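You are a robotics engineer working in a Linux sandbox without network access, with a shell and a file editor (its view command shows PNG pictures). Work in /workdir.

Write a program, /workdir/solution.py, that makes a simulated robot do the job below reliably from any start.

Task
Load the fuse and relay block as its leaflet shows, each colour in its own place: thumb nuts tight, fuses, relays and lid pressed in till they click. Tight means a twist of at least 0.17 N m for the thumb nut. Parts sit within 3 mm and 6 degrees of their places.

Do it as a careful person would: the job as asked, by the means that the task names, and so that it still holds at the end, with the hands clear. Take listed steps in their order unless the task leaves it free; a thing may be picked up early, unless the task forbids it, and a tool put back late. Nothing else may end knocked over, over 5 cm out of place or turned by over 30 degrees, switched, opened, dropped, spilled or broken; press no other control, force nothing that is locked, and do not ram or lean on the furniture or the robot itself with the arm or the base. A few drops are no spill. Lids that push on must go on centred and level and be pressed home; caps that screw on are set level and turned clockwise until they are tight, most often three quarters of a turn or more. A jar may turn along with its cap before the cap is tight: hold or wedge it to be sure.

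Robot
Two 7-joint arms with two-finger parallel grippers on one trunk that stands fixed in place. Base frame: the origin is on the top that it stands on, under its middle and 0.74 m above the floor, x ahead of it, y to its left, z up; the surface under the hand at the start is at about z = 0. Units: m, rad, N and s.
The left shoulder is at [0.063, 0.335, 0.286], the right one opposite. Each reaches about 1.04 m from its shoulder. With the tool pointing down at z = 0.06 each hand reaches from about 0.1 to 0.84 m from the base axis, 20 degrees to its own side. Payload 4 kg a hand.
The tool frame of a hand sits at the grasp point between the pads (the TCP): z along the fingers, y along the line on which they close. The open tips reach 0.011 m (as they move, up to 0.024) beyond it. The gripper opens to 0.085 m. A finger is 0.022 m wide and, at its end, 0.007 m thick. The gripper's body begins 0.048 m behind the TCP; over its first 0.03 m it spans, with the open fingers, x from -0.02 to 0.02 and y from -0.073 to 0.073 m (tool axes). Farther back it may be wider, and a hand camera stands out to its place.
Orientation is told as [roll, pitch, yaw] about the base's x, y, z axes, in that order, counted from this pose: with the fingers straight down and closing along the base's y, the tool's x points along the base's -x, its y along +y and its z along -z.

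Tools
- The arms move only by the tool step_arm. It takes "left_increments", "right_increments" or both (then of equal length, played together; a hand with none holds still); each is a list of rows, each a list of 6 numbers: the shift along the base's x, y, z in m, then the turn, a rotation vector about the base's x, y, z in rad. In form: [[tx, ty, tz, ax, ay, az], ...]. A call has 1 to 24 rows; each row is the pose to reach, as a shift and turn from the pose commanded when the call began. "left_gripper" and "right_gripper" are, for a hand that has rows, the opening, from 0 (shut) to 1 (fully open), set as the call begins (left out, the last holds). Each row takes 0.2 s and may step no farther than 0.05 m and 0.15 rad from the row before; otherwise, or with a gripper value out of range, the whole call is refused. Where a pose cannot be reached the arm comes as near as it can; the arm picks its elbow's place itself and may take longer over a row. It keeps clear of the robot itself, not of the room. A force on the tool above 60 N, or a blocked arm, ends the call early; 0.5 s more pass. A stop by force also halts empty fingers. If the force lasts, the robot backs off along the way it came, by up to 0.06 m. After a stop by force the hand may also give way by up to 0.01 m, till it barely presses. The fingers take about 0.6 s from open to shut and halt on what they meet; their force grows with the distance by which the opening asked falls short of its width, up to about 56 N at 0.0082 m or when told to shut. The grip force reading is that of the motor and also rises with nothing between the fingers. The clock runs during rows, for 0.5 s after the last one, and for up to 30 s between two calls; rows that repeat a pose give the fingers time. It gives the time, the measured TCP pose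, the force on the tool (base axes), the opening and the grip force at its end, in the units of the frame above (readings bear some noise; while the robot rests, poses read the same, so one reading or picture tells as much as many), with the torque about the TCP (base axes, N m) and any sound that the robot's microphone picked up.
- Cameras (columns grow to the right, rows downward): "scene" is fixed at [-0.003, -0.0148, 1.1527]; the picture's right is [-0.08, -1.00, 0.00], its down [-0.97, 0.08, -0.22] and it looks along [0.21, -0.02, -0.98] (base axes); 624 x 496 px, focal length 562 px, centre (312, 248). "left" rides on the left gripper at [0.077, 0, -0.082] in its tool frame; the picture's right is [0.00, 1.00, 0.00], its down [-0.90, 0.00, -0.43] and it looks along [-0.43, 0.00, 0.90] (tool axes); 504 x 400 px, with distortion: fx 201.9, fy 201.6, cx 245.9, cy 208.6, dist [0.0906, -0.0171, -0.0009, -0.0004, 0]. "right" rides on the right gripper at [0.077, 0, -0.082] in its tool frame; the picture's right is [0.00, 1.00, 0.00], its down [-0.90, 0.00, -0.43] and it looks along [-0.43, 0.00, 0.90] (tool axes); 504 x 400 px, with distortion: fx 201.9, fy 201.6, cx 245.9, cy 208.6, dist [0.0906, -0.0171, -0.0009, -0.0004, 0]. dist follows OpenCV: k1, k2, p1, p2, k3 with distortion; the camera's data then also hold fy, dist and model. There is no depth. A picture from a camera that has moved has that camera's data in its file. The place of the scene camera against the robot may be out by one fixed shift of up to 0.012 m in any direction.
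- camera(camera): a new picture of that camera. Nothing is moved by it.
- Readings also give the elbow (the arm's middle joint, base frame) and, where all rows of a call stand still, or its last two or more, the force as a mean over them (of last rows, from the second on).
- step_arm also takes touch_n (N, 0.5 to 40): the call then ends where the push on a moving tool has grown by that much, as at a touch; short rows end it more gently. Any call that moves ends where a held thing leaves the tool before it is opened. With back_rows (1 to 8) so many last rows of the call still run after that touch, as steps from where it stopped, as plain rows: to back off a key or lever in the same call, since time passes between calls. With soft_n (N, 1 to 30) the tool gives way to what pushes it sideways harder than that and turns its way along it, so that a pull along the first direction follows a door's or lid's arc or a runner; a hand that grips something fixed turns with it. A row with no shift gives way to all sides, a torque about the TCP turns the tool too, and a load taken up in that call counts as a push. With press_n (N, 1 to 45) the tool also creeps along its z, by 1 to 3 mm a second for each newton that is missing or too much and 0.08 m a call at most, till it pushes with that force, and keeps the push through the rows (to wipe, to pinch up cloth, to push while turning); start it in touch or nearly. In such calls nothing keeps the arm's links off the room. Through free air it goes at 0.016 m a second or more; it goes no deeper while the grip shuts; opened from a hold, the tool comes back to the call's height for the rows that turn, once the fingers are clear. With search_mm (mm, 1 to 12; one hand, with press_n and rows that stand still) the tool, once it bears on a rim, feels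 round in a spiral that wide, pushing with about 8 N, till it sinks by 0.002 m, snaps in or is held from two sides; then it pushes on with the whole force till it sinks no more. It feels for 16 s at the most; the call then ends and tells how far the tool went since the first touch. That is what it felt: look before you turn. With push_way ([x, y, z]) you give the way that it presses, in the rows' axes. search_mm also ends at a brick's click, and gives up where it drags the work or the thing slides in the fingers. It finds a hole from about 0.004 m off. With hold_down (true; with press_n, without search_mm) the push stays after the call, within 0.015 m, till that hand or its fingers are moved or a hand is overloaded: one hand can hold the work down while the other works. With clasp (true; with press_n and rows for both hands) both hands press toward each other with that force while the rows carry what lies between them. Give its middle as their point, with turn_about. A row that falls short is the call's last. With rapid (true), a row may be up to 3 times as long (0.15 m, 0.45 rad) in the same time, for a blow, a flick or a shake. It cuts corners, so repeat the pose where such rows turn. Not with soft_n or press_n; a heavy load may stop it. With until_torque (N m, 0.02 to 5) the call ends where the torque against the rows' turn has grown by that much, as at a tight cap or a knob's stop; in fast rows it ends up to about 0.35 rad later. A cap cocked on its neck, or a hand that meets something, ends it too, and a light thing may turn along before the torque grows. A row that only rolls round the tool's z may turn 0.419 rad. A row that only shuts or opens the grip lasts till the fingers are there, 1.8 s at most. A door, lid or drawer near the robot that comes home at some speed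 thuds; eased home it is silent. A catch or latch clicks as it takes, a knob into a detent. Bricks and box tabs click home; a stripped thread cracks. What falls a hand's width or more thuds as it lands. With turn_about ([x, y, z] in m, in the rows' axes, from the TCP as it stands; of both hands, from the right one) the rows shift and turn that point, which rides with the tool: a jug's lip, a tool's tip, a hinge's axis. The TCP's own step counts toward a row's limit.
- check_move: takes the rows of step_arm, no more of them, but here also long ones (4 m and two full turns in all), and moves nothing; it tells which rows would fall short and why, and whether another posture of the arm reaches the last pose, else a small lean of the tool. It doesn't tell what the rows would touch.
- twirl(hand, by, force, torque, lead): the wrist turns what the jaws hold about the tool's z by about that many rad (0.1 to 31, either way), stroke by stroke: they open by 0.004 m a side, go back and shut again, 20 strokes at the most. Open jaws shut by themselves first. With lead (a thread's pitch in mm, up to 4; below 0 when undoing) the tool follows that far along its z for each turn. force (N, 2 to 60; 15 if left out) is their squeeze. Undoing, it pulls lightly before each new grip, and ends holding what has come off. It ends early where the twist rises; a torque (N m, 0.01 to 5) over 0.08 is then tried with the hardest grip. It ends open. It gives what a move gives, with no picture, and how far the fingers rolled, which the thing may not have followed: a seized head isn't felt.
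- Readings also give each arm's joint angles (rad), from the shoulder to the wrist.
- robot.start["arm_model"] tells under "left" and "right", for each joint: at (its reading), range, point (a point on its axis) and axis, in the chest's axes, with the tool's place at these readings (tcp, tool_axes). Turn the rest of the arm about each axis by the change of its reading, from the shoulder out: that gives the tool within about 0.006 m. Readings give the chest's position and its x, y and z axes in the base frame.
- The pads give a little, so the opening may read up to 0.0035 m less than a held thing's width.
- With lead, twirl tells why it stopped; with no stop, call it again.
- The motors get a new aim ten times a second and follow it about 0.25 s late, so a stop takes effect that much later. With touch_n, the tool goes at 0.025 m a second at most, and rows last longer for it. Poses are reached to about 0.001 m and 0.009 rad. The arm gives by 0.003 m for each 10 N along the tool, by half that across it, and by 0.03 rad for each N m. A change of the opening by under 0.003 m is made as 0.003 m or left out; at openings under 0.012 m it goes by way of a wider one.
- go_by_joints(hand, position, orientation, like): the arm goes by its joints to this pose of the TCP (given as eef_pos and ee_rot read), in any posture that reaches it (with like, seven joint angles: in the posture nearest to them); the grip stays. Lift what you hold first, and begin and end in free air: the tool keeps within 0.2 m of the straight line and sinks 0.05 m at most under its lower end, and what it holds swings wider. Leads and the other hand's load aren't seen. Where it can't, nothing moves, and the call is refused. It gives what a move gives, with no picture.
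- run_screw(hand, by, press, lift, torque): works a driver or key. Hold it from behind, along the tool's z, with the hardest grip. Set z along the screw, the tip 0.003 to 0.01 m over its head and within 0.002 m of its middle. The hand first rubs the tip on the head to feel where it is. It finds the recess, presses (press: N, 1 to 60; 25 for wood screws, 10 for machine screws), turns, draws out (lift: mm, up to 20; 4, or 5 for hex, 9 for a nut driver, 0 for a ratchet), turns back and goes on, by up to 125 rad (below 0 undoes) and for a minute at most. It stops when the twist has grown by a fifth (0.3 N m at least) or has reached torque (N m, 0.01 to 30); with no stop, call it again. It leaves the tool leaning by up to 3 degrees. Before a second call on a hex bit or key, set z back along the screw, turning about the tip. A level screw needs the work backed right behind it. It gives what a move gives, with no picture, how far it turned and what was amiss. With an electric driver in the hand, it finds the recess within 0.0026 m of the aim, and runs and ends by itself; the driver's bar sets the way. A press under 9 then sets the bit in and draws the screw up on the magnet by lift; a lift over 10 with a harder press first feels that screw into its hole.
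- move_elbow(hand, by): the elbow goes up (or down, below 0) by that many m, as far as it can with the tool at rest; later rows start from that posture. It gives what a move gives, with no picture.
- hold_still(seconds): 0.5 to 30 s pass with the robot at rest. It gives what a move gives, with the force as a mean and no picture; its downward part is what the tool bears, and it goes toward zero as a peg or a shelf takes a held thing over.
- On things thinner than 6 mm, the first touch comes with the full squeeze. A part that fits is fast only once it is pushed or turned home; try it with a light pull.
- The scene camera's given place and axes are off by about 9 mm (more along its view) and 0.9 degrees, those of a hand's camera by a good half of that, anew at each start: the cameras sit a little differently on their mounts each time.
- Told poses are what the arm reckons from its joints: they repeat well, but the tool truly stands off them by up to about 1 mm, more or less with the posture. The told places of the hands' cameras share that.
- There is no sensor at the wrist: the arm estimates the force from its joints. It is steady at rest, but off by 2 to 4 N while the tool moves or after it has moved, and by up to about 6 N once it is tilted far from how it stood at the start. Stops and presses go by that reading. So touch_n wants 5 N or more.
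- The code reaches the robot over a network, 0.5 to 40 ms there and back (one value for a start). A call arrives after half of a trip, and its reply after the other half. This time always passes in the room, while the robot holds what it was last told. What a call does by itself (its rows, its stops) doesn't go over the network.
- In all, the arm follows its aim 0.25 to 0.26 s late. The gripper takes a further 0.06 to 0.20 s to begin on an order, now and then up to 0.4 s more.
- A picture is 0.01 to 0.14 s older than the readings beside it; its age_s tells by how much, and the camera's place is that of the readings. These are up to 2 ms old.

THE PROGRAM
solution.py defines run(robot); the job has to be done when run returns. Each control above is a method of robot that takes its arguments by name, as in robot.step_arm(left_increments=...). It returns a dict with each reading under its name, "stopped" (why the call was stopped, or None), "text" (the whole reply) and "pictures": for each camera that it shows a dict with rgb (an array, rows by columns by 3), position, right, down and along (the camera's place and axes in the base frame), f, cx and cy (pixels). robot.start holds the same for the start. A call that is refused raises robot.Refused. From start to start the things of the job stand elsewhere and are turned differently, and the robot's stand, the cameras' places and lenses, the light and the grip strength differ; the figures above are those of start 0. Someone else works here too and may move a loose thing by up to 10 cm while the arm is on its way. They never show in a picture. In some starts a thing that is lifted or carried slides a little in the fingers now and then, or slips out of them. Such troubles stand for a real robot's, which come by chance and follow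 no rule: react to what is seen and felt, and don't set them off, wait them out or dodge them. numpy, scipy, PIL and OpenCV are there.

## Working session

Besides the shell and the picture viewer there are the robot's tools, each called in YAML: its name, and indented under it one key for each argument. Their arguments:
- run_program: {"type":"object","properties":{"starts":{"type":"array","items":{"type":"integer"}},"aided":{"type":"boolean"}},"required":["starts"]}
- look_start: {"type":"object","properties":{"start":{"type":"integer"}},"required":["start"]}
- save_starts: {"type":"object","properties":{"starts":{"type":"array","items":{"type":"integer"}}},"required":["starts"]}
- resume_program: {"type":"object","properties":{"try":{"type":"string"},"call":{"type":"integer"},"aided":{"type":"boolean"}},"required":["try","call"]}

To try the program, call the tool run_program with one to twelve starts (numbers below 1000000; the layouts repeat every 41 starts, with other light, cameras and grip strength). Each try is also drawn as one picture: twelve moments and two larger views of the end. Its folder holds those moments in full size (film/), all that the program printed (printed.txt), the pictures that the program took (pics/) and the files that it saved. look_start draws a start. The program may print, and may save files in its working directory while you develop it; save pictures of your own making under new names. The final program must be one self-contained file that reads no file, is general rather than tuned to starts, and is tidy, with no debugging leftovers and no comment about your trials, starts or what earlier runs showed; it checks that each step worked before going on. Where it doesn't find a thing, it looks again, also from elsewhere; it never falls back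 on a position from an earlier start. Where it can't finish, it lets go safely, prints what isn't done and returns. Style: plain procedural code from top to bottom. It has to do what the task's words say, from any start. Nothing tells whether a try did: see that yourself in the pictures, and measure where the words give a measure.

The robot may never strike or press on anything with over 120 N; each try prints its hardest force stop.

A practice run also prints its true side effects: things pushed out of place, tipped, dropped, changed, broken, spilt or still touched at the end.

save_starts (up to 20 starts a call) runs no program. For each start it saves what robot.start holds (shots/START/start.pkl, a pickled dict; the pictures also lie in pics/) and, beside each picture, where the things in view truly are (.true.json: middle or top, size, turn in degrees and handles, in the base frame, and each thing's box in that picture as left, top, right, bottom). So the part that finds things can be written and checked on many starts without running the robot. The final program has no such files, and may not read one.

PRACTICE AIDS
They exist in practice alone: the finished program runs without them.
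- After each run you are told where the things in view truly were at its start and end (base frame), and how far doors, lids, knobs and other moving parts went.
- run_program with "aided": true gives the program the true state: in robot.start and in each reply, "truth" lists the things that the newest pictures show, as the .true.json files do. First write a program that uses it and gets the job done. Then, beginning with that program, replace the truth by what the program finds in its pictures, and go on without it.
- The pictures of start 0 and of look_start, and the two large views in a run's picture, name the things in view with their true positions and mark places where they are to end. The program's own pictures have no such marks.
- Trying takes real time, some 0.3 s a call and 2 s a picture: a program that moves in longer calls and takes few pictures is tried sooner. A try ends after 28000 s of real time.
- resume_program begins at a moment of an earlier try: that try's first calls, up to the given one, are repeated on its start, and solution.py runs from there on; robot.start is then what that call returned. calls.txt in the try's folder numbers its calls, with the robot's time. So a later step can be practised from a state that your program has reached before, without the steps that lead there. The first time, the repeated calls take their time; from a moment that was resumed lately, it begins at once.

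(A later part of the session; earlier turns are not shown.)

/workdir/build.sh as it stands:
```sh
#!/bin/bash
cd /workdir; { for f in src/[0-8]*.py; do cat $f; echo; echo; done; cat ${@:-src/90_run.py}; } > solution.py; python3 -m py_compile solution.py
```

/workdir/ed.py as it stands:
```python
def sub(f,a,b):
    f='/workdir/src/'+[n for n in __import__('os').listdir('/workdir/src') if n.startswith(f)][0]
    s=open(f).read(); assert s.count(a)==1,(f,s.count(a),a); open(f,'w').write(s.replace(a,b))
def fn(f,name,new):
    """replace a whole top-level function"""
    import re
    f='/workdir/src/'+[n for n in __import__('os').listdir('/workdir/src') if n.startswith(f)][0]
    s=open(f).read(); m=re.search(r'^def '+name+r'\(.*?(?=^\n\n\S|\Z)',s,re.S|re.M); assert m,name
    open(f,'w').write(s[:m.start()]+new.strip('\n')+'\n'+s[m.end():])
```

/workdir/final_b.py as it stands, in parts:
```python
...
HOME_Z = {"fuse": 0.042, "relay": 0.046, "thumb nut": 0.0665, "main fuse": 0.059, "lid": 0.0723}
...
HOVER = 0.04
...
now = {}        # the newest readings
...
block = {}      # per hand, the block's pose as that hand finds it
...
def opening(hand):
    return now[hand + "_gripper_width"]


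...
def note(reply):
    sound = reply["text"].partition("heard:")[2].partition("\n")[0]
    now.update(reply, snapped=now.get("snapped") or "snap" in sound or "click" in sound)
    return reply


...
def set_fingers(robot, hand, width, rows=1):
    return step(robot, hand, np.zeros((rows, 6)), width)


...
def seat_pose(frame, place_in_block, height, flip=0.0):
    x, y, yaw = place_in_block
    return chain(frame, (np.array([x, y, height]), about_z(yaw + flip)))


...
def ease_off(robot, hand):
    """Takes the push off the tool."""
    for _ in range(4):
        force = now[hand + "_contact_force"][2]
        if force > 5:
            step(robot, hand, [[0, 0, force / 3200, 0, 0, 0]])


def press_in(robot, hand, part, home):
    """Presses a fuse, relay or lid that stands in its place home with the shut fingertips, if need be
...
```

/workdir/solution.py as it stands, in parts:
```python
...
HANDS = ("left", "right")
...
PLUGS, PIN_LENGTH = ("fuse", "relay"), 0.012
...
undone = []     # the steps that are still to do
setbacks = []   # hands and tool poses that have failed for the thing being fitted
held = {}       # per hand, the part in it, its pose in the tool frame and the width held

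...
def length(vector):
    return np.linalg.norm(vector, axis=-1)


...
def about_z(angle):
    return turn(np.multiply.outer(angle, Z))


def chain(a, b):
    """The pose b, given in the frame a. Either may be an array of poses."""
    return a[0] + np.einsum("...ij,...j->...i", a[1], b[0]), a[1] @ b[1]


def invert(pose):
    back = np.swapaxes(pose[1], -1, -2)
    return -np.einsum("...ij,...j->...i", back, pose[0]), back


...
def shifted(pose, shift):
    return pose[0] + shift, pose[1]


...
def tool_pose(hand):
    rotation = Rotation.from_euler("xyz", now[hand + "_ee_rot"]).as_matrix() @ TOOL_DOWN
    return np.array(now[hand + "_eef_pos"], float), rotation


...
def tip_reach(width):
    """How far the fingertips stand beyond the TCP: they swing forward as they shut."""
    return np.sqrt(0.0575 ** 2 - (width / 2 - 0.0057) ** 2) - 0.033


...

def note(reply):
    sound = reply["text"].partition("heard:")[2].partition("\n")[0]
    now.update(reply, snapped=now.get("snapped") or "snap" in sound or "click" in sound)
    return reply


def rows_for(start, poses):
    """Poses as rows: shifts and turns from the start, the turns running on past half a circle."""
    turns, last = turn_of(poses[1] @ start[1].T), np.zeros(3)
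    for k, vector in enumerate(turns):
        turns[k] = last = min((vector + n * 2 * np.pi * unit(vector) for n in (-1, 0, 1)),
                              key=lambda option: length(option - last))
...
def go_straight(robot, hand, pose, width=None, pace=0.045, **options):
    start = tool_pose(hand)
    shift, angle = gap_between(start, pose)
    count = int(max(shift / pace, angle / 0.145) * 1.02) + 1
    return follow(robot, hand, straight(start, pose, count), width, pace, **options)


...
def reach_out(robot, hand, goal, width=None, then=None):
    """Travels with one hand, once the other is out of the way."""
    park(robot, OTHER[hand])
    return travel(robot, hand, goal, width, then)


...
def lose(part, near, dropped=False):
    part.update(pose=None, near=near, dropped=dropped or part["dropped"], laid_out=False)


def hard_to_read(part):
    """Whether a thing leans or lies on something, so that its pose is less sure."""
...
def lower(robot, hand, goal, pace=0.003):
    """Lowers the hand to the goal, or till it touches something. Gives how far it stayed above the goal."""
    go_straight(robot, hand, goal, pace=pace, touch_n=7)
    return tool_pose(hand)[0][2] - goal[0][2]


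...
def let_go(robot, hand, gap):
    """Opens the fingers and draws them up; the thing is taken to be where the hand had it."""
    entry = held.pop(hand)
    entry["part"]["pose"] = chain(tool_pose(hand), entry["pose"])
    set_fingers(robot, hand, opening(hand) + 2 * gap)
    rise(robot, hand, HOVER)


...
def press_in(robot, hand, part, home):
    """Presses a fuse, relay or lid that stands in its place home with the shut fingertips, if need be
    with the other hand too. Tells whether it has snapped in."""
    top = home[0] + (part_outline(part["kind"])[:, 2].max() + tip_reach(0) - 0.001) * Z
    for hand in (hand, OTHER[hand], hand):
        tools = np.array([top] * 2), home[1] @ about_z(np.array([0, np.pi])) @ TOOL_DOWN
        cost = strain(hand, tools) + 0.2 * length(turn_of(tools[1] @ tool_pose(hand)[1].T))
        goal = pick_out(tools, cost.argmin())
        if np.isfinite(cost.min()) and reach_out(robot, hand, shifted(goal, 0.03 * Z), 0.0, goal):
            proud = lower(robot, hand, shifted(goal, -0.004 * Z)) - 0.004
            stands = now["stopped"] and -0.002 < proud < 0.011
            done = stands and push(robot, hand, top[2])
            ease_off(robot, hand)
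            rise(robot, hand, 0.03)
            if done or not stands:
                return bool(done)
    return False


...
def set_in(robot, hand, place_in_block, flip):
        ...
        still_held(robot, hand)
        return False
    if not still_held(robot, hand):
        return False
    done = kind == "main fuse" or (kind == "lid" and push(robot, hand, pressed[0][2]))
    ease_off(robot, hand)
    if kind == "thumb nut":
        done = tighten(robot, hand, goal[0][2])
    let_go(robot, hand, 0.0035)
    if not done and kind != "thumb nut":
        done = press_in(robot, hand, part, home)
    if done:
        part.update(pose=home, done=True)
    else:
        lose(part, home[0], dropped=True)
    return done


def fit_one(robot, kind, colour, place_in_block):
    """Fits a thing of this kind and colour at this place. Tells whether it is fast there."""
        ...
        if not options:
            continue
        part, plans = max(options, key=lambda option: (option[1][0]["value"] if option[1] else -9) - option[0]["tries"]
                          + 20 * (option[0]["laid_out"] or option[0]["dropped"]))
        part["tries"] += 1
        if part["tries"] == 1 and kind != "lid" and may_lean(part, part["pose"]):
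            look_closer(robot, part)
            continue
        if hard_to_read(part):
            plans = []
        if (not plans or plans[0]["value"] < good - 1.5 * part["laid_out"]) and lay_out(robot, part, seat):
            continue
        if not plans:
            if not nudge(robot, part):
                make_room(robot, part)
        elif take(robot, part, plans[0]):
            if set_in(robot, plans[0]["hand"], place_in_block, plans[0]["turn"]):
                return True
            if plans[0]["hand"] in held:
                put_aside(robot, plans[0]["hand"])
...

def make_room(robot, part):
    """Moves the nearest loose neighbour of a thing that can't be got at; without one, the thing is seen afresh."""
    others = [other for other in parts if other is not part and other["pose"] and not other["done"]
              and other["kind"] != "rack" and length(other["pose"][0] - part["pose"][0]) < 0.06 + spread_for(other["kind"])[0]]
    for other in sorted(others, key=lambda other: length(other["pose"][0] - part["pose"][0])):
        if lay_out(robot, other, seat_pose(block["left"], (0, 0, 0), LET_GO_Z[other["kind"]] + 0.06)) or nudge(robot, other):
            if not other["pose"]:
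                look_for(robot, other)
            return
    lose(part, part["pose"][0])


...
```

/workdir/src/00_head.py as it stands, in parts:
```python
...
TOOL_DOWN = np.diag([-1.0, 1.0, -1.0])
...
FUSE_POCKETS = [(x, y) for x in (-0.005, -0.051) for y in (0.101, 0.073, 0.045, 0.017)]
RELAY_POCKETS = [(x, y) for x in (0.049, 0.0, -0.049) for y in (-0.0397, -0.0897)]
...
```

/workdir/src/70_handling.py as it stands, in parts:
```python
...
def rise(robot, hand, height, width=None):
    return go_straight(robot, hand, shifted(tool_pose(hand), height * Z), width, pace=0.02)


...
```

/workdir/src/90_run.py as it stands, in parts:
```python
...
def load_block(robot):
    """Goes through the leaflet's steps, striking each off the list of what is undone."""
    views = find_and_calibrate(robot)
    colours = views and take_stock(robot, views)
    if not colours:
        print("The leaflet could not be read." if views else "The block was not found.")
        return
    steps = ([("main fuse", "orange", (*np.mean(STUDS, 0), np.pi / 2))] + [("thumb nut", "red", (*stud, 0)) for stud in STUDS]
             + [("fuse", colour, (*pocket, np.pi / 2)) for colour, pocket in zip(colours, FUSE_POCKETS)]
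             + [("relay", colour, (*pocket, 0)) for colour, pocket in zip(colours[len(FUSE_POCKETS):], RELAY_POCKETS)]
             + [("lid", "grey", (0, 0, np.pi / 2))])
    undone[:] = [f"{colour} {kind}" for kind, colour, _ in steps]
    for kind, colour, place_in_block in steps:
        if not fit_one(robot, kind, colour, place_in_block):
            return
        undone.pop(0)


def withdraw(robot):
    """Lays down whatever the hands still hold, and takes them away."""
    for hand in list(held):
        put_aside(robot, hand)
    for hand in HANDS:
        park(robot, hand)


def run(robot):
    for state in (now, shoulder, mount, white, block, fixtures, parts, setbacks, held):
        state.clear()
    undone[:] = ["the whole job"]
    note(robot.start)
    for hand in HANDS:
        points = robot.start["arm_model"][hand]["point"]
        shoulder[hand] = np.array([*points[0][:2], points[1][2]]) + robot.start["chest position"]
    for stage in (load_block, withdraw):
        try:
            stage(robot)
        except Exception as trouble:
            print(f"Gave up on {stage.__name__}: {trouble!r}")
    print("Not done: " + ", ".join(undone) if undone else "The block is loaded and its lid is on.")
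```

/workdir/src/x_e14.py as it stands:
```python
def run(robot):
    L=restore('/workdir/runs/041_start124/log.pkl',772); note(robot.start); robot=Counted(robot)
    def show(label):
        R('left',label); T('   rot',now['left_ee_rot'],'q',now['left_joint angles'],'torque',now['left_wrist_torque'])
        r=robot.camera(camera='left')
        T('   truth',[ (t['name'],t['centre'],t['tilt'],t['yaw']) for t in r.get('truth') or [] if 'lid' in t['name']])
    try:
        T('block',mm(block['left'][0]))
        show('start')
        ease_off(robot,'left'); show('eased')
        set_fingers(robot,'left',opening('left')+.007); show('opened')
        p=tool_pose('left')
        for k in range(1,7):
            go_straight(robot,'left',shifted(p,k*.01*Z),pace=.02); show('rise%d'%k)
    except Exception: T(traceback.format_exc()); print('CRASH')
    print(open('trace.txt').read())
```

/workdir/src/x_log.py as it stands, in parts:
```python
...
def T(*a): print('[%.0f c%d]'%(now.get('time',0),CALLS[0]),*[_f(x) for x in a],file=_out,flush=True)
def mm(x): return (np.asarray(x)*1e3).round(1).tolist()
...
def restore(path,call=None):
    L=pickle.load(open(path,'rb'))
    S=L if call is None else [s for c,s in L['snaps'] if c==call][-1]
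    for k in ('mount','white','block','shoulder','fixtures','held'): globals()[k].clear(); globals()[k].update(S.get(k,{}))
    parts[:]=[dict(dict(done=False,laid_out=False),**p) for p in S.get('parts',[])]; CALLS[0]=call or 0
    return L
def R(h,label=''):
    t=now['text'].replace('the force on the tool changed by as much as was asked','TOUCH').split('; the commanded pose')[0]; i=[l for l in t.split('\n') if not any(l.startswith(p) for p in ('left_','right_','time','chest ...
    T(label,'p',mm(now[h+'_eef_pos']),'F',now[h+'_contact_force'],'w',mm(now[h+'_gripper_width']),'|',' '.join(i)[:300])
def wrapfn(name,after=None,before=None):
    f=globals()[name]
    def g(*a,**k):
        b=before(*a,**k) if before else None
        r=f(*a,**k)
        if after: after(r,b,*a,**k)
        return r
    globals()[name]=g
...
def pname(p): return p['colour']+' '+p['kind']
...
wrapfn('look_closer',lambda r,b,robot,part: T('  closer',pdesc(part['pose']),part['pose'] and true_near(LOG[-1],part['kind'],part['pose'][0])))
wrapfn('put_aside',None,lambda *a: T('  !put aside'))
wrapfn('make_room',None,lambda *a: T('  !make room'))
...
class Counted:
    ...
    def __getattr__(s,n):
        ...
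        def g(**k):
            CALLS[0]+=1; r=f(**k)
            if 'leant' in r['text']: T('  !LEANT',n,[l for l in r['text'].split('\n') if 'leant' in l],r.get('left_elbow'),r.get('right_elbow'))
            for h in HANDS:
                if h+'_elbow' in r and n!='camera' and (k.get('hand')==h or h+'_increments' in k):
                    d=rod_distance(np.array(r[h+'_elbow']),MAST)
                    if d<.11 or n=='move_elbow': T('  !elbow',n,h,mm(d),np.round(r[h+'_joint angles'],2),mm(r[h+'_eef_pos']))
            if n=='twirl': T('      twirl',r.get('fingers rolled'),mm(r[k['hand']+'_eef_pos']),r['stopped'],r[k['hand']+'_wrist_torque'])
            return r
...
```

```bash
cd /workdir; ls runs | tail -3; sed -n 60,135p src/30_motion.py
```

```text
050_start310
050_start320
051_start124
    return follow(robot, hand, straight(start, pose, count), width, pace, **options)


def set_fingers(robot, hand, width, rows=1):
    return step(robot, hand, np.zeros((rows, 6)), width)


def carried_balls(hand, width):
    balls = hand_balls(width)
    if hand in held:
        outline = place(held[hand]["pose"], part_outline(held[hand]["part"]["kind"]))
        balls = np.vstack([balls, np.pad(outline, ((0, 0), (0, 1)))])
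    return balls


def detours():
    """Ways round things, the plainest first: the margin to keep, a height, a bulge outward, and sidesteps at both ends."""
    plain = sorted(itertools.product((0, 0.09, 0.11, 0.13, 0.16, 0.19, 0.25, 0.33, 0.4), (0, -0.03, 0.08, -0.08, 0.18)),
                   key=lambda option: option[0] + 2 * abs(option[1]))
    for height, bulge in plain:
        yield 0.022, height, bulge, np.zeros((2, 3))
    for margin in np.geomspace(0.022, 0.006, 120):
        yield margin, *plain[RANDOM.integers(len(plain))], RANDOM.normal(0, 0.035, (2, 3)) * [1, 1, 0]


def routes(hand, goal, width):
    """Yields clear paths to the goal, each with its pace: up, round the arm's own foot, and down."""
    start, balls, boxes = tool_pose(hand), carried_balls(hand, width), obstacles()
    joints = now[hand + "_joint angles"]
    wound = (joints[4] + joints[6]) * (-1 if hand == "left" else 1)
    both = np.array([start[0], goal[0]]), np.array([start[1], goal[1]])
    ends, easy = clearances(hand, both, balls, boxes), np.isfinite(strain(hand, both)).all()
    first, last = arm_terms(hand, both)
    twist = wound + wrap(first[5] - wound)
    twists = [t for t in last[5] + np.array([-2 * np.pi, 0, 2 * np.pi]) if abs(t) < 4.0]

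    def clear_paths(end_twist):
        for margin, height, bulge, sidesteps in detours():
            up, over = (shifted(pose, side + max(height - pose[0][2], 0) * Z) for pose, side in zip((start, goal), sidesteps))
            a, b = arm_terms(hand, up), arm_terms(hand, over)
            a[5], b[5] = twist + wrap(a[5] - twist), end_twist + wrap(b[5] - end_twist)
            share = np.linspace(0, 1, int(np.abs((b - a) * [40, 80, 80, 30, 30, 25]).max() + 200 * abs(bulge)) + 2)[1:]
            terms = a + share[:, None] * (b - a)
            terms[:, 1] = np.maximum(terms[:, 1] + bulge * np.sin(np.pi * share), min(a[1], b[1], 0.26))
            path = joined(straight(start, up), poses_of_terms(hand, terms), straight(over, goal))
            if easy and margin > 0.012 and not np.isfinite(strain(hand, path)).all():
                continue
            from_ends = ends[:, None] + 0.1 * np.abs(path[0][:, None] - both[0]).sum(-1)
            wanted = np.minimum(margin, from_ends.min(-1) - 0.002)
            if (clearances(hand, path, balls, boxes) > np.maximum(wanted.min(0), np.minimum(wanted, 0.002))).all():
                yield path, 2 * margin

    ways = [clear_paths(t) for t in sorted(twists, key=lambda t: abs(t - twist) + 6 * max(abs(t) - 2.9, 0))]
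    for way in ways * 3:
        yield from itertools.islice(way, 1)


def arm_can_follow(robot, hand, path):
    rows = rows_for(tool_pose(hand), path)
    keep = np.unique(np.linspace(len(rows) - 1, 0, 24, endpoint=False).round().astype(int))
    try:
        reply = robot.check_move(**{hand + "_increments": rows[keep].tolist()})
    except robot.Refused:
        return False
    return not any("fall short" in name for name in reply)


def find_route(robot, hand, goal, width, then=None):
    """A route to the goal that the arm can follow, and go on from to the pose 'then'."""
    for path, pace in routes(hand, goal, width):
        if arm_can_follow(robot, hand, joined(path, straight(goal, then)) if then else path):
            return path, pace
    return None


def rest_pose(hand):
```

```bash
cd /workdir && tail -30 runs/041_start150/trace.txt | cut -c1-220; tail -25 runs/041_start124/trace.txt | cut -c1-220; tail -22 runs/041_start150/calls.txt
```

```text
[1696 c778]     held: seen [0, 0, 0] 0mrad true-bel [-0.0, -0.3, 0.9] tilt 1 yaw -89.0
[1702 c781]     in [0.5, -0.6, 1.2]
[1711 c788]       step p [275.8, -80.1, 96.0] F [-2.1, 2.9, -0.1] w 0.0 | stopped in row 10 (left hand): TOUCH
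[1724 c793]     push from 7.8 to 0.7 F [-0.2, 2.6, 43.7] drift [-0.1, 1.9] 0.027
[1727 c798] == black relay [-49.0, -89.7]
[1748 c809]   closer [217.3, -97.8, 11.0] up[1.0, 0.0, 0.0] true-bel [-1.3, -0.2, 0.0] tilt 90 yaw 47.0
[1748 c809]   take right stage [217.3, -97.8, 11.0] up[1.0, 0.0, 0.0] v3.7 w28 gap8 tilt15
[1763 c815]     refit [-1.1, 0.1, 0.0] 0.2deg fill 0.81 true-bel [-0.2, -0.3, 0.0] tilt 90 yaw 47.0
[1781 c826]     refit [1.7, -1.8, 0.0] 1.2deg fill 0.84 true-bel [-0.8, 1.7, 0.0] tilt 90 yaw 150.0
[1781 c826]     set down True [294.1, 159.1, 11.0] [1.7, -1.8, 0.0]
[1781 c826]   take left direct [295.8, 157.3, 11.0] up[1.0, 0.0, 0.0] v3.0 w28 gap8 tilt60
[1796 c833]     refit [-1.3, 0.6, 0.0] 0.5deg fill 0.76 true-bel [0.5, 1.1, 0.0] tilt 90 yaw 150.0
[1809 c840]     held: seen [0, 0, 0] 0mrad true-bel [0.2, -0.1, 2.0] tilt 0 yaw -90.0
[1815 c843]     in [0.0, -1.1, 0.7]
[1823 c850]       step p [276.0, -130.3, 96.1] F [-0.5, 0.8, 0.5] w 0.0 | stopped in row 11 (left hand): TOUCH
[1833 c854]     push from 7.9 to 1.0 F [-0.9, 3.3, 38.1] drift [-0.2, 2.5] 0.026
[1837 c859] == grey lid [0.0, 0.0]
[1837 c859]   take left direct [493.2, 381.3, 36.0] up[0.0, 0.0, 1.0] v3.0 w14 gap8 tilt0
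[1841 c862]     refit [-1.1, -0.6, 0.0] 0.8deg fill 0.72 true-bel [-1.1, -0.7, 0.0] tilt 0 yaw -140.0
[1850 c867]       step p [491.9, 380.3, 119.9] F [-1.3, 1.9, -0.8] w 0.0 | stopped in row 2 (left hand): the held thing left the tool
[1850 c867]   !lost grey lid [491.9, 380.3, 119.9] True
[1851 c868]   !take failed
[1880 c886]   looked for grey lid [498.2, 379.5, 36.0] up[0.0, 0.0, 1.0] None 
[1880 c886]   take left direct [498.2, 379.5, 36.0] up[0.0, 0.0, 1.0] v3.0 w14 gap8 tilt0
[1885 c889]     refit [-0.4, 0.1, 0.0] 0.6deg fill 0.74 true-bel [-0.8, 0.3, 0.0] tilt 0 yaw -139.0
[1900 c897]     held: seen [0, 0, 0] 0mrad true-bel [0.2, 0.2, -0.2] tilt 0 yaw 90.0
[1906 c899]     in [-0.1, 0.3, 0.1]
[1914 c902]     push from 1.3 to -0.1 F [-0.5, 0.6, 30.6] drift [-0.5, 0.4] 0.01
[1918 c906]       step p [319.8, -34.2, 150.5] F [-0.5, 2.1, 0.9] w 21.1 | heard: pop
[1924 c908] cpu 106.5195
[1581 c710]     held: seen [0, 0, 0] 0mrad true-bel [0.3, 0.1, 1.2] tilt 0 yaw -90.0
[1586 c712]       step p [288.0, -80.7, 80.9] F [-0.4, -0.4, 2.7] w 28.1 | stopped in row 12 (left hand): TOUCH
[1587 c713]     in [0.5, -0.5, 0.8]
[1595 c720]       step p [275.3, -80.6, 96.1] F [-0.8, -2.8, 1.2] w 0.0 | stopped in row 11 (left hand): TOUCH
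[1605 c724]     push from 7.9 to 0.4 F [-1.6, -1.6, 38.7] drift [-0.1, 1.0] 0.01
[1609 c729] == black relay [-49.0, -89.7]
[1609 c729]   take right stage [480.1, -38.5, 11.0] up[1.0, 0.0, 0.0] v5.0 w28 gap8 tilt15
[1623 c734]     refit [-0.6, -0.2, 0.0] 1.6deg fill 0.82 true-bel [1.5, 0.7, 0.0] tilt 90 yaw 102.0
[1641 c745]     refit [-0.8, -1.4, 0.0] 2.0deg fill 0.79 true-bel [0.8, -0.7, -0.0] tilt 90 yaw 0.0
[1641 c745]     set down True [574.0, -400.9, 11.0] [-0.8, -1.4, 0.0]
[1641 c745]   take right direct [573.2, -402.3, 11.0] up[1.0, 0.0, 0.0] v3.0 w28 gap8 tilt60
[1650 c749]     refit [0.1, -0.5, 0.0] 0.3deg fill 0.76 true-bel [0.7, -0.3, -0.0] tilt 90 yaw 0.0
[1663 c756]     held: seen [0, 0, 0] 0mrad true-bel [-0.0, -0.1, 0.5] tilt 1 yaw -90.0
[1668 c758]       step p [288.4, -129.9, 82.2] F [-0.5, 1.3, 0.8] w 28.1 | stopped in row 12 (right hand): TOUCH
[1670 c759]     in [1.2, 0.3, 2.1]
[1678 c765]       step p [275.1, -130.5, 95.6] F [-2.9, 0.5, 0.9] w 0.0 | stopped in row 10 (right hand): TOUCH
[1688 c769]     push from 7.4 to 0.7 F [1.7, -0.6, 39.7] drift [0.7, -0.5] 0.023
[1690 c772] == grey lid [0.0, 0.0]
[1690 c772]   take left direct [391.2, 233.0, 36.0] up[0.0, 0.0, 1.0] v3.0 w14 gap8 tilt0
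[1698 c777]     refit [-2.8, -2.0, 0.0] 1.8deg fill 0.72 
[1708 c784]     held: seen [0, 0, 0] 0mrad 
[1715 c786]     in [-1.2, 0.3, 0.2]
[1725 c790]     push from 1.4 to -0.6 F [-0.5, -0.4, 36.0] drift [-0.4, 0.3] 0.007
[1730 c794]       step p [318.1, -33.4, 150.7] F [-1.0, -2.0, 0.9] w 21.3 | heard: pop
[1734 c796] cpu 94.1397
887 1882.5 s check_move
888 1885.2 s step_arm
889 1885.2 s camera
890 1886.0 s step_arm
891 1889.3 s step_arm
892 1890.5 s step_arm
893 1891.8 s step_arm
894 1892.7 s step_arm
895 1893.0 s check_move
896 1898.3 s step_arm
897 1900.2 s step_arm
898 1903.9 s step_arm
899 1906.2 s step_arm
900 1908.7 s step_arm
901 1911.2 s step_arm
902 1913.7 s step_arm
903 1914.5 s step_arm
904 1915.2 s step_arm
905 1917.4 s step_arm
906 1918.5 s step_arm
907 1918.6 s check_move
908 1924.0 s step_arm
```

```bash
cd /workdir && cat > src/x_e14.py <<'F'
def run(robot):
    L=restore('/workdir/runs/041_start124/log.pkl',772); note(robot.start); robot=Counted(robot)
    def show(label):
        R('left',label); T('   rot',now['left_ee_rot'],'q',now['left_joint angles'],'torque',now['left_wrist_torque'])
    def lid_truth():
        for c in ('scene','right','left'):
            r=robot.camera(camera=c)
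            T('   truth',c,[ (t['name'],t['centre'],t['tilt'],t['yaw']) for t in r.get('truth') or [] if 'lid' in t['name']])
    try:
        lid=[p for p in parts if p['kind']=='lid'][0]; home=seat_pose(block['left'],(0,0,np.pi/2),HOME_Z['lid']); lid['pose']=home
        ease_off(robot,'left'); show('eased')
        set_fingers(robot,'left',opening('left')+.007); show('opened')
        rise(robot,'left',HOVER); show('risen')
        lid_truth()
        now['snapped']=False
        T('press_in',press_in(robot,'left',lid,home),now['snapped']); show('pressed')
        lid_truth()
    except Exception: T(traceback.format_exc()); print('CRASH')
    print(open('trace.txt').read())
F
./build.sh src/90_run.py src/x_log.py src/x_e14.py
```

```text
(no output)
```

resume_program:
  try: "041_start124"
  call: 790
  aided: true

```text
start 124: the program ran to its end; ended at 1750 s after 21 calls; force stops 0; side effects: none; picture: runs/052_start124/film.png
truly, at the start (base frame, m): main fuse middle [0.149, 0.383, 0.007], turned 170.0 degrees; maxi fuse middle [0.373, -0.432, 0.005], turned 92.0 degrees; maxi fuse middle [0.461, -0.119, 0.005], turned 20.0 degrees; maxi fuse middle [0.16, -0.089, 0.005], turned 176.0 degrees; maxi fuse middle [0.56, -0.358, 0.005], turned 158.0 degrees; maxi fuse middle [0.474, -0.181, 0.005], turned 103.0 degrees; maxi fuse middle [0.189, -0.294, 0.005], turned 155.0 degrees; maxi fuse middle [0.179, -0.151, 0.005], turned -10.0 degrees; plug-in relay middle [0.434, -0.523, 0.011], turned 153.0 degrees; plug-in relay middle [0.481, -0.038, 0.011], turned 102.0 degrees; plug-in relay middle [0.362, -0.187, 0.011], turned 45.0 degrees; plug-in relay middle [0.235, -0.487, 0.011], turned 7.0 degrees; plug-in relay middle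 [0.583, -0.291, 0.011], turned 72.0 degrees; thumb nut middle [0.218, 0.091, 0.013], turned -155.0 degrees; thumb nut middle [0.214, 0.18, 0.013], turned 31.0 degrees; fuse block lid middle [0.391, 0.236, 0.036], turned -92.0 degrees
truly, at the end (base frame, m): main fuse middle [0.377, 0.012, 0.059], turned 90.0 degrees; maxi fuse middle [0.32, 0.005, 0.042], turned 90.0 degrees; maxi fuse middle [0.274, 0.033, 0.042], turned -90.0 degrees; maxi fuse middle [0.274, 0.005, 0.041], turned -90.0 degrees; maxi fuse middle [0.274, -0.023, 0.042], turned 90.0 degrees; maxi fuse middle [0.32, 0.061, 0.042], turned -90.0 degrees; maxi fuse middle [0.32, 0.033, 0.042], turned -90.0 degrees; maxi fuse middle [0.274, 0.061, 0.041], turned 90.0 degrees; maxi fuse middle [0.32, -0.023, 0.042], turned 90.0 degrees; plug-in relay middle [0.325, -0.13, 0.046], turned -90.0 degrees; plug-in relay middle [0.276, -0.13, 0.046], turned -90.0 degrees; plug-in relay middle [0.374, -0.13, 0.046], turned -90.0 degrees; plug-in relay middle [0.276, -0.08, 0.046], turned -90.0 degrees; plug-in relay middle [0.374, -0.08, 0.046], turned -90.0 degrees; plug-in relay middle [0.325, -0.08, 0.046], turned -90.0 degrees; thumb nut middle [0.377, 0.037, 0.066], turned 52.0 degrees
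[1726 c774] eased p [323.5, -40.1, 115.5] F [5.0, -10.2, 3.3] w 14.0 | 
[1726 c774]    rot [-0.005, -0.007, 3.136] q [0.949, 0.571, 0.003, 1.752, -0.005, 0.826, -0.939] torque [0.02, -0.71, 0.34]
[1728 c775] opened p [323.5, -40.1, 115.6] F [0.2, -1.0, 2.3] w 21.3 | 
[1728 c775]    rot [-0.004, -0.007, 3.136] q [0.948, 0.571, 0.002, 1.754, -0.007, 0.826, -0.937] torque [0.15, 0.34, 0.11]
[1730 c776]       step p [317.9, -33.1, 150.8] F [-1.1, -2.1, 1.0] w 21.3 | heard: pop
[1730 c776] risen p [317.9, -33.1, 150.8] F [-1.1, -2.1, 1.0] w 21.3 | heard: pop
[1730 c776]    rot [-0.033, -0.025, 3.136] q [0.951, 0.518, 0.003, 1.705, -0.002, 0.958, -0.942] torque [0.38, 0.09, 0.1]
[1730 c777]    truth scene []
[1730 c778]    truth right []
[1730 c779]    truth left []
[1736 c782]       step p [324.8, -40.8, 133.4] F [0.6, 0.4, 1.7] w 0.0 | stopped in row 12 (left hand): TOUCH
[1746 c786]     push from 1.9 to 0.4 F [0.0, -0.4, 39.3] drift [-0.3, -0.1] 0.012
[1750 c790] press_in True True
[1750 c790] pressed p [321.4, -35.5, 160.8] F [-0.4, -1.3, 1.5] w 0.0 | 
[1750 c790]    rot [0.007, -0.028, 1.569] q [0.684, 0.543, -0.405, 1.682, 0.255, 0.995, 0.391] torque [0.38, 0.1, 0.15]
[1750 c791]    truth scene []
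[1750 c792]    truth right []
[1750 c793]    truth left []
```

```bash
cd /workdir
cat ed.py; sed -n 1,20p src/00_head.py; sed -n 135,195p src/30_motion.py; grep -n "robot\.\(camera\|check_move\|hold_still\|go_by\|move_elbow\|twirl\|step_arm\)" src/[0-9]*.py | cut -c1-170
```

```text
def sub(f,a,b):
    f='/workdir/src/'+[n for n in __import__('os').listdir('/workdir/src') if n.startswith(f)][0]
    s=open(f).read(); assert s.count(a)==1,(f,s.count(a),a); open(f,'w').write(s.replace(a,b))
def fn(f,name,new):
    """replace a whole top-level function"""
    import re
    f='/workdir/src/'+[n for n in __import__('os').listdir('/workdir/src') if n.startswith(f)][0]
    s=open(f).read(); m=re.search(r'^def '+name+r'\(.*?(?=^\n\n\S|\Z)',s,re.S|re.M); assert m,name
    open(f,'w').write(s[:m.start()]+new.strip('\n')+'\n'+s[m.end():])
"""Loads the fuse and relay block as its leaflet shows.

Both hand cameras are calibrated on the block, the top is surveyed and the leaflet is read.
Then main fuse, thumb nuts, fuses, relays and lid are fitted in the leaflet's order.
A pose is a pair (position, rotation matrix) in the base frame; units are m, rad and N.
"""
import contextlib
import functools
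import itertools

import cv2
import numpy as np
from scipy.linalg import block_diag
from scipy.optimize import least_squares, linear_sum_assignment
from scipy.spatial.transform import Rotation

HANDS = ("left", "right")
OTHER = {"left": "right", "right": "left"}
X, Y, Z = np.eye(3)

def rest_pose(hand):
    return poses_of_terms(hand, np.array([0.8 if hand == "left" else -0.8, 0.41, 0.64, 0, 0, 0]))


def unwind(robot, hand):
    """Lifts the hand, and sets the arm straight by its joints: elbow up, camera outward."""
    terms = arm_terms(hand, tool_pose(hand))
    terms[:5] = np.clip(terms[0], -1.2, 1.2), 0.41, 0.66, 0, 0
    for path, pace in routes(hand, poses_of_terms(hand, terms), opening(hand)):
        follow(robot, hand, path, pace=pace)
        break
    if tool_pose(hand)[0][2] < 0.2:
        go_straight(robot, hand, shifted(tool_pose(hand), 0.15 * Z))
    for bearing, out_and_up in itertools.product((terms[0], terms[0] / 2, 0), ((0.41, 0.66), (0.33, 0.7), (0.46, 0.72))):
        position, rotation = poses_of_terms(hand, np.array([bearing, *out_and_up, 0, 0, 0]))
        like = [bearing * (-1 if hand == "left" else 1), 0.25, 0, 1.4, 0, 1.5, 0]
        with contextlib.suppress(robot.Refused):
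            note(robot.go_by_joints(hand=hand, position=position.tolist(), like=like,
                                    orientation=Rotation.from_matrix(rotation @ TOOL_DOWN).as_euler("xyz").tolist()))
            return
    note(robot.move_elbow(hand=hand, by=0.3))


def contorted(hand):
    joints = np.abs(now[hand + "_joint angles"])
    return joints[2] > 0.9 or joints[4] > 1.3


def travel(robot, hand, goal, width=None, then=None):
    """Takes the hand to the goal through free air. Tells whether it got there."""
    wide = opening(hand) if width is None else max(width, opening(hand))
    route = find_route(robot, hand, goal, wide, then)
    if route is None and contorted(hand):
        unwind(robot, hand)
        route = find_route(robot, hand, goal, wide, then)
    if route and not follow(robot, hand, route[0], width, route[1]):
        if rod_distance(np.array(now[hand + "_elbow"]), MAST) < 0.13:
            note(robot.move_elbow(hand=hand, by=0.15))
        shift, angle = gap_between(tool_pose(hand), goal)
        if shift > 0.003 or angle > 0.03:
            go_straight(robot, hand, goal)
            shift, angle = gap_between(tool_pose(hand), goal)
        if shift < 0.004 and angle < 0.04:
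            return True
    setbacks.append((hand, then or goal))
    return False


def reach_out(robot, hand, goal, width=None, then=None):
    """Travels with one hand, once the other is out of the way."""
    park(robot, OTHER[hand])
    return travel(robot, hand, goal, width, then)


def park(robot, hand):
    if gap_between(tool_pose(hand), rest_pose(hand))[0] > 0.01:
        if not travel(robot, hand, rest_pose(hand)) or contorted(hand):
            unwind(robot, hand)
            travel(robot, hand, rest_pose(hand))
src/30_motion.py:33:    return note(robot.step_arm(**options))
src/30_motion.py:121:        reply = robot.check_move(**{hand + "_increments": rows[keep].tolist()})
src/30_motion.py:152:            note(robot.go_by_joints(hand=hand, position=position.tolist(), like=like,
src/30_motion.py:155:    note(robot.move_elbow(hand=hand, by=0.3))
src/30_motion.py:172:            note(robot.move_elbow(hand=hand, by=0.15))
src/40_camera.py:17:    return view_of(name, robot.camera(camera=name)["pictures"][name])
src/80_fitting.py:57:        rolled += note(robot.twirl(hand=hand, by=12, force=15, torque=NUT_TORQUE, lead=NUT_PITCH_MM)).get("fingers rolled", 0)
```

```bash
cd /workdir && python3 - <<'F'
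from ed import *
sub('00','import itertools\n','import itertools\nimport re\n')
sub('00','held = {}       # per hand','stirred = []    # places where the hand may have loosened something that was home\nheld = {}       # per hand')
fn('30','note','''
def note(reply):
    """Keeps a reply's readings and what was heard: a thing snaps or clicks as it goes home, and pops as it comes out."""
    now.update(reply)
    for sound in re.findall("snap|click|pop", reply["text"].partition("heard:")[2].partition("\\n")[0]):
        now["snapped"] = sound != "pop"
        if sound == "pop":
            stirred.extend(tool_pose(hand)[0] for hand in HANDS)
    return reply
''')
sub('80','proud = lower(robot, hand, shifted(goal, -0.004 * Z)) - 0.004','proud = lower(robot, hand, shifted(goal, -0.007 * Z)) - 0.007')
sub('80','''    let_go(robot, hand, 0.0035)
    if not done and kind != "thumb nut":
        done = press_in(robot, hand, part, home)
    if done:
        part.update(pose=home, done=True)
''','''    let_go(robot, hand, 0.02 if kind == "lid" else 0.0035)
    if kind in PLUGS or (kind == "lid" and not (done and now["snapped"])):
        done = press_in(robot, hand, part, home)
    if done:
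        part.update(pose=home, done=True, hand=hand, place=place_in_block)
''')
sub('80','''        if hard_to_read(part):
            plans = []
''','''        if hard_to_read(part):
            plans = []
            stirred.append(part["pose"][0])
''')
sub('80','''def make_room(robot, part):''','''def all_still_home(robot):
    """Presses once more on the fuses and relays that may have been loosened, and fits anew any that has come out.
    Tells whether all are home."""
    doubtful = [part for part in parts if part["done"] and part["kind"] in PLUGS
                and any(length((part["pose"][0] - spot)[:2]) < 0.045 for spot in stirred)]
    stirred.clear()
    for part in doubtful:
        now["snapped"] = True
        if not press_in(robot, part["hand"], part, part["pose"]):
            part["done"] = False
            lose(part, part["pose"][0], dropped=True)
            if not fit_one(robot, part["kind"], part["colour"], part["place"]):
                undone.insert(0, f"{part['colour']} {part['kind']}")
                return False
    return True


def make_room(robot, part):''')
sub('90','if not fit_one(robot, kind, colour, place_in_block):','if not (all_still_home(robot) and fit_one(robot, kind, colour, place_in_block)):')
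sub('90','parts, setbacks, held):','parts, setbacks, stirred, held):')
sub('x_log',"            if 'leant' in r['text']","            if 'heard' in r['text'] and n!='step_arm': T('  !HEARD in',n,r['text'].partition('heard:')[2].partition('\\n')[0])\n            if 'leant' in r['text']")
sub('x_log',"wrapfn('put_aside'","wrapfn('all_still_home',lambda r,b,robot: b and T('  !stirred',[mm(s) for s in b],r),lambda robot: stirred[:])\nwrapfn('press_in',lambda r,b,robot,hand,part,home: (part['done'] or not r or part['kind']=='lid') and T('  !press_in',pname(part),part['done'],r))\nwrapfn('put_aside'")
F
cat > src/x_e14.py <<'F'
def run(robot):
    L=restore('/workdir/runs/041_start124/log.pkl',772); note(robot.start); robot=Counted(robot)
    try:
        lid=[p for p in parts if p['kind']=='lid'][0]; home=seat_pose(block['left'],(0,0,np.pi/2),HOME_Z['lid'])
        held['left']=dict(part=lid,pose=chain(invert(tool_pose('left')),home),width=.014)
        T('snapped',now['snapped'])
        ease_off(robot,'left'); let_go(robot,'left',GAP); R('left','risen'); T('snapped',now['snapped'],[mm(s) for s in stirred])
        withdraw(robot); T('snapped',now['snapped'])
    except Exception: T(traceback.format_exc()); print('CRASH')
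    print(open('trace.txt').read())
GAP=.02
F
./build.sh src/90_run.py src/x_log.py src/x_e14.py; python3 -c "import ast;ast.parse(open('solution.py').read())"
```

```text
(no output)
```

resume_program:
  try: "041_start124"
  call: 790
  aided: true

```text
start 124: the program ran to its end; ended at 1735 s after 6 calls; force stops 0; side effects: none; picture: runs/053_start124/film.png
truly, at the start (base frame, m): main fuse middle [0.149, 0.383, 0.007], turned 170.0 degrees; maxi fuse middle [0.373, -0.432, 0.005], turned 92.0 degrees; maxi fuse middle [0.461, -0.119, 0.005], turned 20.0 degrees; maxi fuse middle [0.16, -0.089, 0.005], turned 176.0 degrees; maxi fuse middle [0.56, -0.358, 0.005], turned 158.0 degrees; maxi fuse middle [0.474, -0.181, 0.005], turned 103.0 degrees; maxi fuse middle [0.189, -0.294, 0.005], turned 155.0 degrees; maxi fuse middle [0.179, -0.151, 0.005], turned -10.0 degrees; plug-in relay middle [0.434, -0.523, 0.011], turned 153.0 degrees; plug-in relay middle [0.481, -0.038, 0.011], turned 102.0 degrees; plug-in relay middle [0.362, -0.187, 0.011], turned 45.0 degrees; plug-in relay middle [0.235, -0.487, 0.011], turned 7.0 degrees; plug-in relay middle [0.583, -0.291, 0.011], turned 72.0 degrees; thumb nut middle [0.218, 0.091, 0.013], turned -155.0 degrees; thumb nut middle [0.214, 0.18, 0.013], turned 31.0 degrees; fuse block lid middle [0.391, 0.236, 0.036], turned -92.0 degrees
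truly, at the end (base frame, m): main fuse middle [0.377, 0.012, 0.059], turned 90.0 degrees; maxi fuse middle [0.32, 0.005, 0.042], turned 90.0 degrees; maxi fuse middle [0.274, 0.033, 0.042], turned -90.0 degrees; maxi fuse middle [0.274, 0.005, 0.041], turned -90.0 degrees; maxi fuse middle [0.32, 0.061, 0.042], turned -90.0 degrees; maxi fuse middle [0.32, 0.033, 0.042], turned -90.0 degrees; maxi fuse middle [0.274, 0.061, 0.041], turned 90.0 degrees; maxi fuse middle [0.32, -0.023, 0.042], turned 90.0 degrees; plug-in relay middle [0.325, -0.13, 0.046], turned -90.0 degrees; plug-in relay middle [0.276, -0.13, 0.046], turned -90.0 degrees; plug-in relay middle [0.374, -0.13, 0.046], turned -90.0 degrees; plug-in relay middle [0.276, -0.08, 0.046], turned -90.0 degrees; plug-in relay middle [0.374, -0.08, 0.046], turned -90.0 degrees; plug-in relay middle [0.325, -0.08, 0.046], turned -90.0 degrees; thumb nut middle [0.377, 0.037, 0.066], turned 52.0 degrees; thumb nut middle [0.377, -0.014, 0.066], turned -49.0 degrees
[1725 c772] snapped True
[1730 c776] risen p [318.3, -33.7, 150.4] F [-0.4, -1.9, 0.2] w 53.7 | 
[1730 c776] snapped True []
[1735 c778] snapped True
```

```bash
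cd /workdir && cat > src/x_e15.py <<'F'
def run(robot):
    L=restore('/workdir/runs/041_start124/log.pkl',772); note(robot.start); robot=Counted(robot)
    try:
        for p in parts:
            if p['done']:
                loc=chain(invert(block['left']),p['pose']); pockets=FUSE_POCKETS if p['kind']=='fuse' else RELAY_POCKETS
                k=np.argmin(length(np.array(pockets)-loc[0][:2]))
                p.update(hand='left',place=(*pockets[k],np.pi/2 if p['kind']=='fuse' else 0))
        fuses=sorted([p for p in parts if p['kind']=='fuse'],key=lambda p:tuple(np.round(p['pose'][0][:2]*100)))
        for p,up in ((fuses[1],.006),(fuses[7],.05)):
            goal=(p['pose'][0]*[1,1,0]+(.050+tip_reach(.009))*Z,about_z(np.pi)@TOOL_DOWN)
            T('pull',pname(p),mm(p['pose'][0]),reach_out(robot,'left',shifted(goal,.04*Z),.016,goal))
            lower(robot,'left',goal); set_fingers(robot,'left',0); R('left','gripped')
            go_straight(robot,'left',shifted(goal,.004*Z),pace=.002)
            for k in range(8):
                if not stirred or k and len(stirred)==n0: pass
                n0=len(stirred) if k==0 else n0
                if len(stirred)>(0 if p is fuses[1] else 2): break
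                go_straight(robot,'left',shifted(tool_pose('left'),.005*Z),pace=.002)
            R('left','pulled')
            if up>.02:
                rise(robot,'left',.06); go_straight(robot,'left',(tool_pose('left')[0]*[1,1,0]+[.1,.13,.06],tool_pose('left')[1]),pace=.02) if False else None
                go_straight(robot,'left',shifted(tool_pose('left'),np.array([.13,.03,0])),pace=.02); rise(robot,'left',-.075)
            set_fingers(robot,'left',.016); rise(robot,'left',.05)
        T('stirred',[mm(s) for s in stirred])
        T('RESULT',all_still_home(robot) and fit_one(robot,'lid','grey',(0,0,np.pi/2)))
        withdraw(robot); T('snapped',now['snapped'])
    except Exception: T(traceback.format_exc()); print('CRASH')
    print(open('trace.txt').read())
F
./build.sh src/90_run.py src/x_log.py src/x_e15.py; python3 -c "import ast;ast.parse(open('solution.py').read())"; grep -n "POCKETS =" -A1 src/00_head.py
```

```text
38:FUSE_POCKETS = [(x, y) for x in (-0.005, -0.051) for y in (0.101, 0.073, 0.045, 0.017)]
39:RELAY_POCKETS = [(x, y) for x in (0.049, 0.0, -0.049) for y in (-0.0397, -0.0897)]
40:POCKETS = ([(x, y, 0.015, 0.0049) for x, y in FUSE_POCKETS]
41-           + [(x, y, 0.0115, 0.0145) for x, y in RELAY_POCKETS])
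```

resume_program:
  try: "041_start124"
  call: 772
  aided: true

```text
start 124: the program ran to its end; ended at 2048 s after 196 calls; force stops 0; side effects: none; picture: runs/054_start124/film.png
truly, at the start (base frame, m): main fuse middle [0.149, 0.383, 0.007], turned 170.0 degrees; maxi fuse middle [0.373, -0.432, 0.005], turned 92.0 degrees; maxi fuse middle [0.461, -0.119, 0.005], turned 20.0 degrees; maxi fuse middle [0.16, -0.089, 0.005], turned 176.0 degrees; maxi fuse middle [0.56, -0.358, 0.005], turned 158.0 degrees; maxi fuse middle [0.474, -0.181, 0.005], turned 103.0 degrees; maxi fuse middle [0.189, -0.294, 0.005], turned 155.0 degrees; maxi fuse middle [0.179, -0.151, 0.005], turned -10.0 degrees; plug-in relay middle [0.434, -0.523, 0.011], turned 153.0 degrees; plug-in relay middle [0.481, -0.038, 0.011], turned 102.0 degrees; plug-in relay middle [0.362, -0.187, 0.011], turned 45.0 degrees; plug-in relay middle [0.235, -0.487, 0.011], turned 7.0 degrees; plug-in relay middle [0.583, -0.291, 0.011], turned 72.0 degrees; thumb nut middle [0.218, 0.091, 0.013], turned -155.0 degrees; thumb nut middle [0.214, 0.18, 0.013], turned 31.0 degrees; fuse block lid middle [0.391, 0.236, 0.036], turned -92.0 degrees
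truly, at the end (base frame, m): main fuse middle [0.377, 0.012, 0.059], turned 90.0 degrees; maxi fuse middle [0.32, 0.005, 0.042], turned 90.0 degrees; maxi fuse middle [0.274, 0.033, 0.042], turned -90.0 degrees; maxi fuse middle [0.274, 0.005, 0.042], turned -90.0 degrees; maxi fuse middle [0.274, -0.023, 0.042], turned 90.0 degrees; maxi fuse middle [0.32, 0.061, 0.042], turned 90.0 degrees; maxi fuse middle [0.32, 0.033, 0.042], turned -90.0 degrees; maxi fuse middle [0.274, 0.061, 0.041], turned 90.0 degrees; maxi fuse middle [0.32, -0.023, 0.042], turned 90.0 degrees; plug-in relay middle [0.325, -0.13, 0.046], turned -90.0 degrees; plug-in relay middle [0.374, -0.13, 0.046], turned -90.0 degrees; plug-in relay middle [0.374, -0.08, 0.046], turned -90.0 degrees; plug-in relay middle [0.325, -0.08, 0.046], turned -90.0 degrees; thumb nut middle [0.377, 0.037, 0.066], turned 52.0 degrees; thumb nut middle [0.377, -0.014, 0.066], turned -49.0 degrees; fuse block lid middle [0.325, -0.04, 0.072], turned -90.0 degrees
p[1.0, 0.0, 0.0] true-bel [0.4, 0.9, 0.5] tilt 90 yaw -102.0
[1903 c878]   looked for green fuse [473.6, -54.9, 4.5] up[1.0, 0.0, 0.0] None true-bel [0.4, 0.9, 0.5] tilt 90 yaw -102.0
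[1903 c878]   take left stage [473.6, -54.9, 4.5] up[1.0, 0.0, 0.0] v2.1 w29 gap8 tilt0
[1911 c881]     refit [0.8, -0.5, 0.0] 0.3deg fill 0.86 true-bel [-0.5, 1.3, 0.5] tilt 90 yaw -102.0
[1932 c893]     refit [-0.8, 0.1, 0.0] 0.7deg fill 0.85 true-bel [1.2, 0.8, 0.5] tilt 90 yaw 90.0
[1932 c893]     set down True [574.6, 279.1, 4.5] [-0.8, 0.1, 0.0]
[1932 c893]   take left direct [573.8, 279.2, 4.5] up[1.0, 0.0, 0.0] v0.2 w29 gap8 tilt60
[1934 c896]     refit [0.0, -1.1, 0.0] 1.1deg fill 0.93 true-bel [1.2, 1.9, 0.5] tilt 90 yaw 90.0
[1947 c903]     held: seen [0, 0, 0] 0mrad true-bel [0.4, 0.1, 1.1] tilt 1 yaw 89.0
[1954 c906]     in [0.7, 0.2, 0.5]
[1962 c913]       step p [320.0, 60.3, 88.2] F [-0.8, -2.3, 0.9] w 0.0 | stopped in row 11 (left hand): TOUCH
[1967 c915]     push from 6.0 to -0.0 F [-1.9, -0.6, 23.5] drift [-0.2, -0.5] 0.017
[1974 c921]       step p [319.8, 32.4, 82.6] F [-1.0, -2.2, 1.2] w 0.0 | stopped in row 13 (left hand): TOUCH
[1976 c922]     push from 0.4 to 0.3 F [-2.3, -1.6, 13.8] drift [-0.1, 0.1] 0.005
[1978 c924]   !press_in blue fuse True True
[1982 c927]       step p [273.0, 3.7, 87.9] F [-0.4, -2.2, -0.2] w 0.0 | stopped in row 11 (left hand): TOUCH
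[1987 c929]     push from 5.7 to 0.1 F [-3.0, -1.2, 25.9] drift [0.3, -0.1] 0.007
[1989 c932]   !press_in yellow fuse True True
[1993 c935]       step p [273.7, 32.5, 82.6] F [-1.4, -1.6, 2.3] w 0.0 | stopped in row 13 (left hand): TOUCH
[1996 c936]     push from 0.4 to 0.3 F [-2.7, -0.3, 16.0] drift [-0.1, 0.0] 0.004
[1997 c938]   !press_in green fuse True True
[2002 c941]       step p [273.4, -24.0, 82.4] F [-0.4, -1.6, 1.6] w 0.0 | stopped in row 13 (left hand): TOUCH
[2004 c942]     push from 0.2 to 0.1 F [-0.7, -1.0, 14.2] drift [0.0, 0.1] 0.006
[2006 c945]   !press_in blue fuse True True
[2006 c945]   !stirred [[273.6, 4.4, 87.8], [346.2, -623.6, 330.9], [320.7, 60.0, 85.1], [346.2, -623.6, 330.9]] True
[2006 c945] == grey lid [0.0, 0.0]
[2006 c945]   take left direct [391.2, 233.0, 36.0] up[0.0, 0.0, 1.0] v3.0 w14 gap8 tilt0
[2010 c948]     refit [-2.7, -2.1, 0.0] 1.7deg fill 0.71 
[2020 c955]     held: seen [0, 0, 0] 0mrad 
[2026 c957]     in [-0.7, 0.3, 0.5]
[2036 c961]     push from 1.7 to -0.1 F [-1.8, -1.4, 36.0] drift [-0.8, 0.1] 0.009
[2042 c966] RESULT True
[2048 c968] snapped True
```

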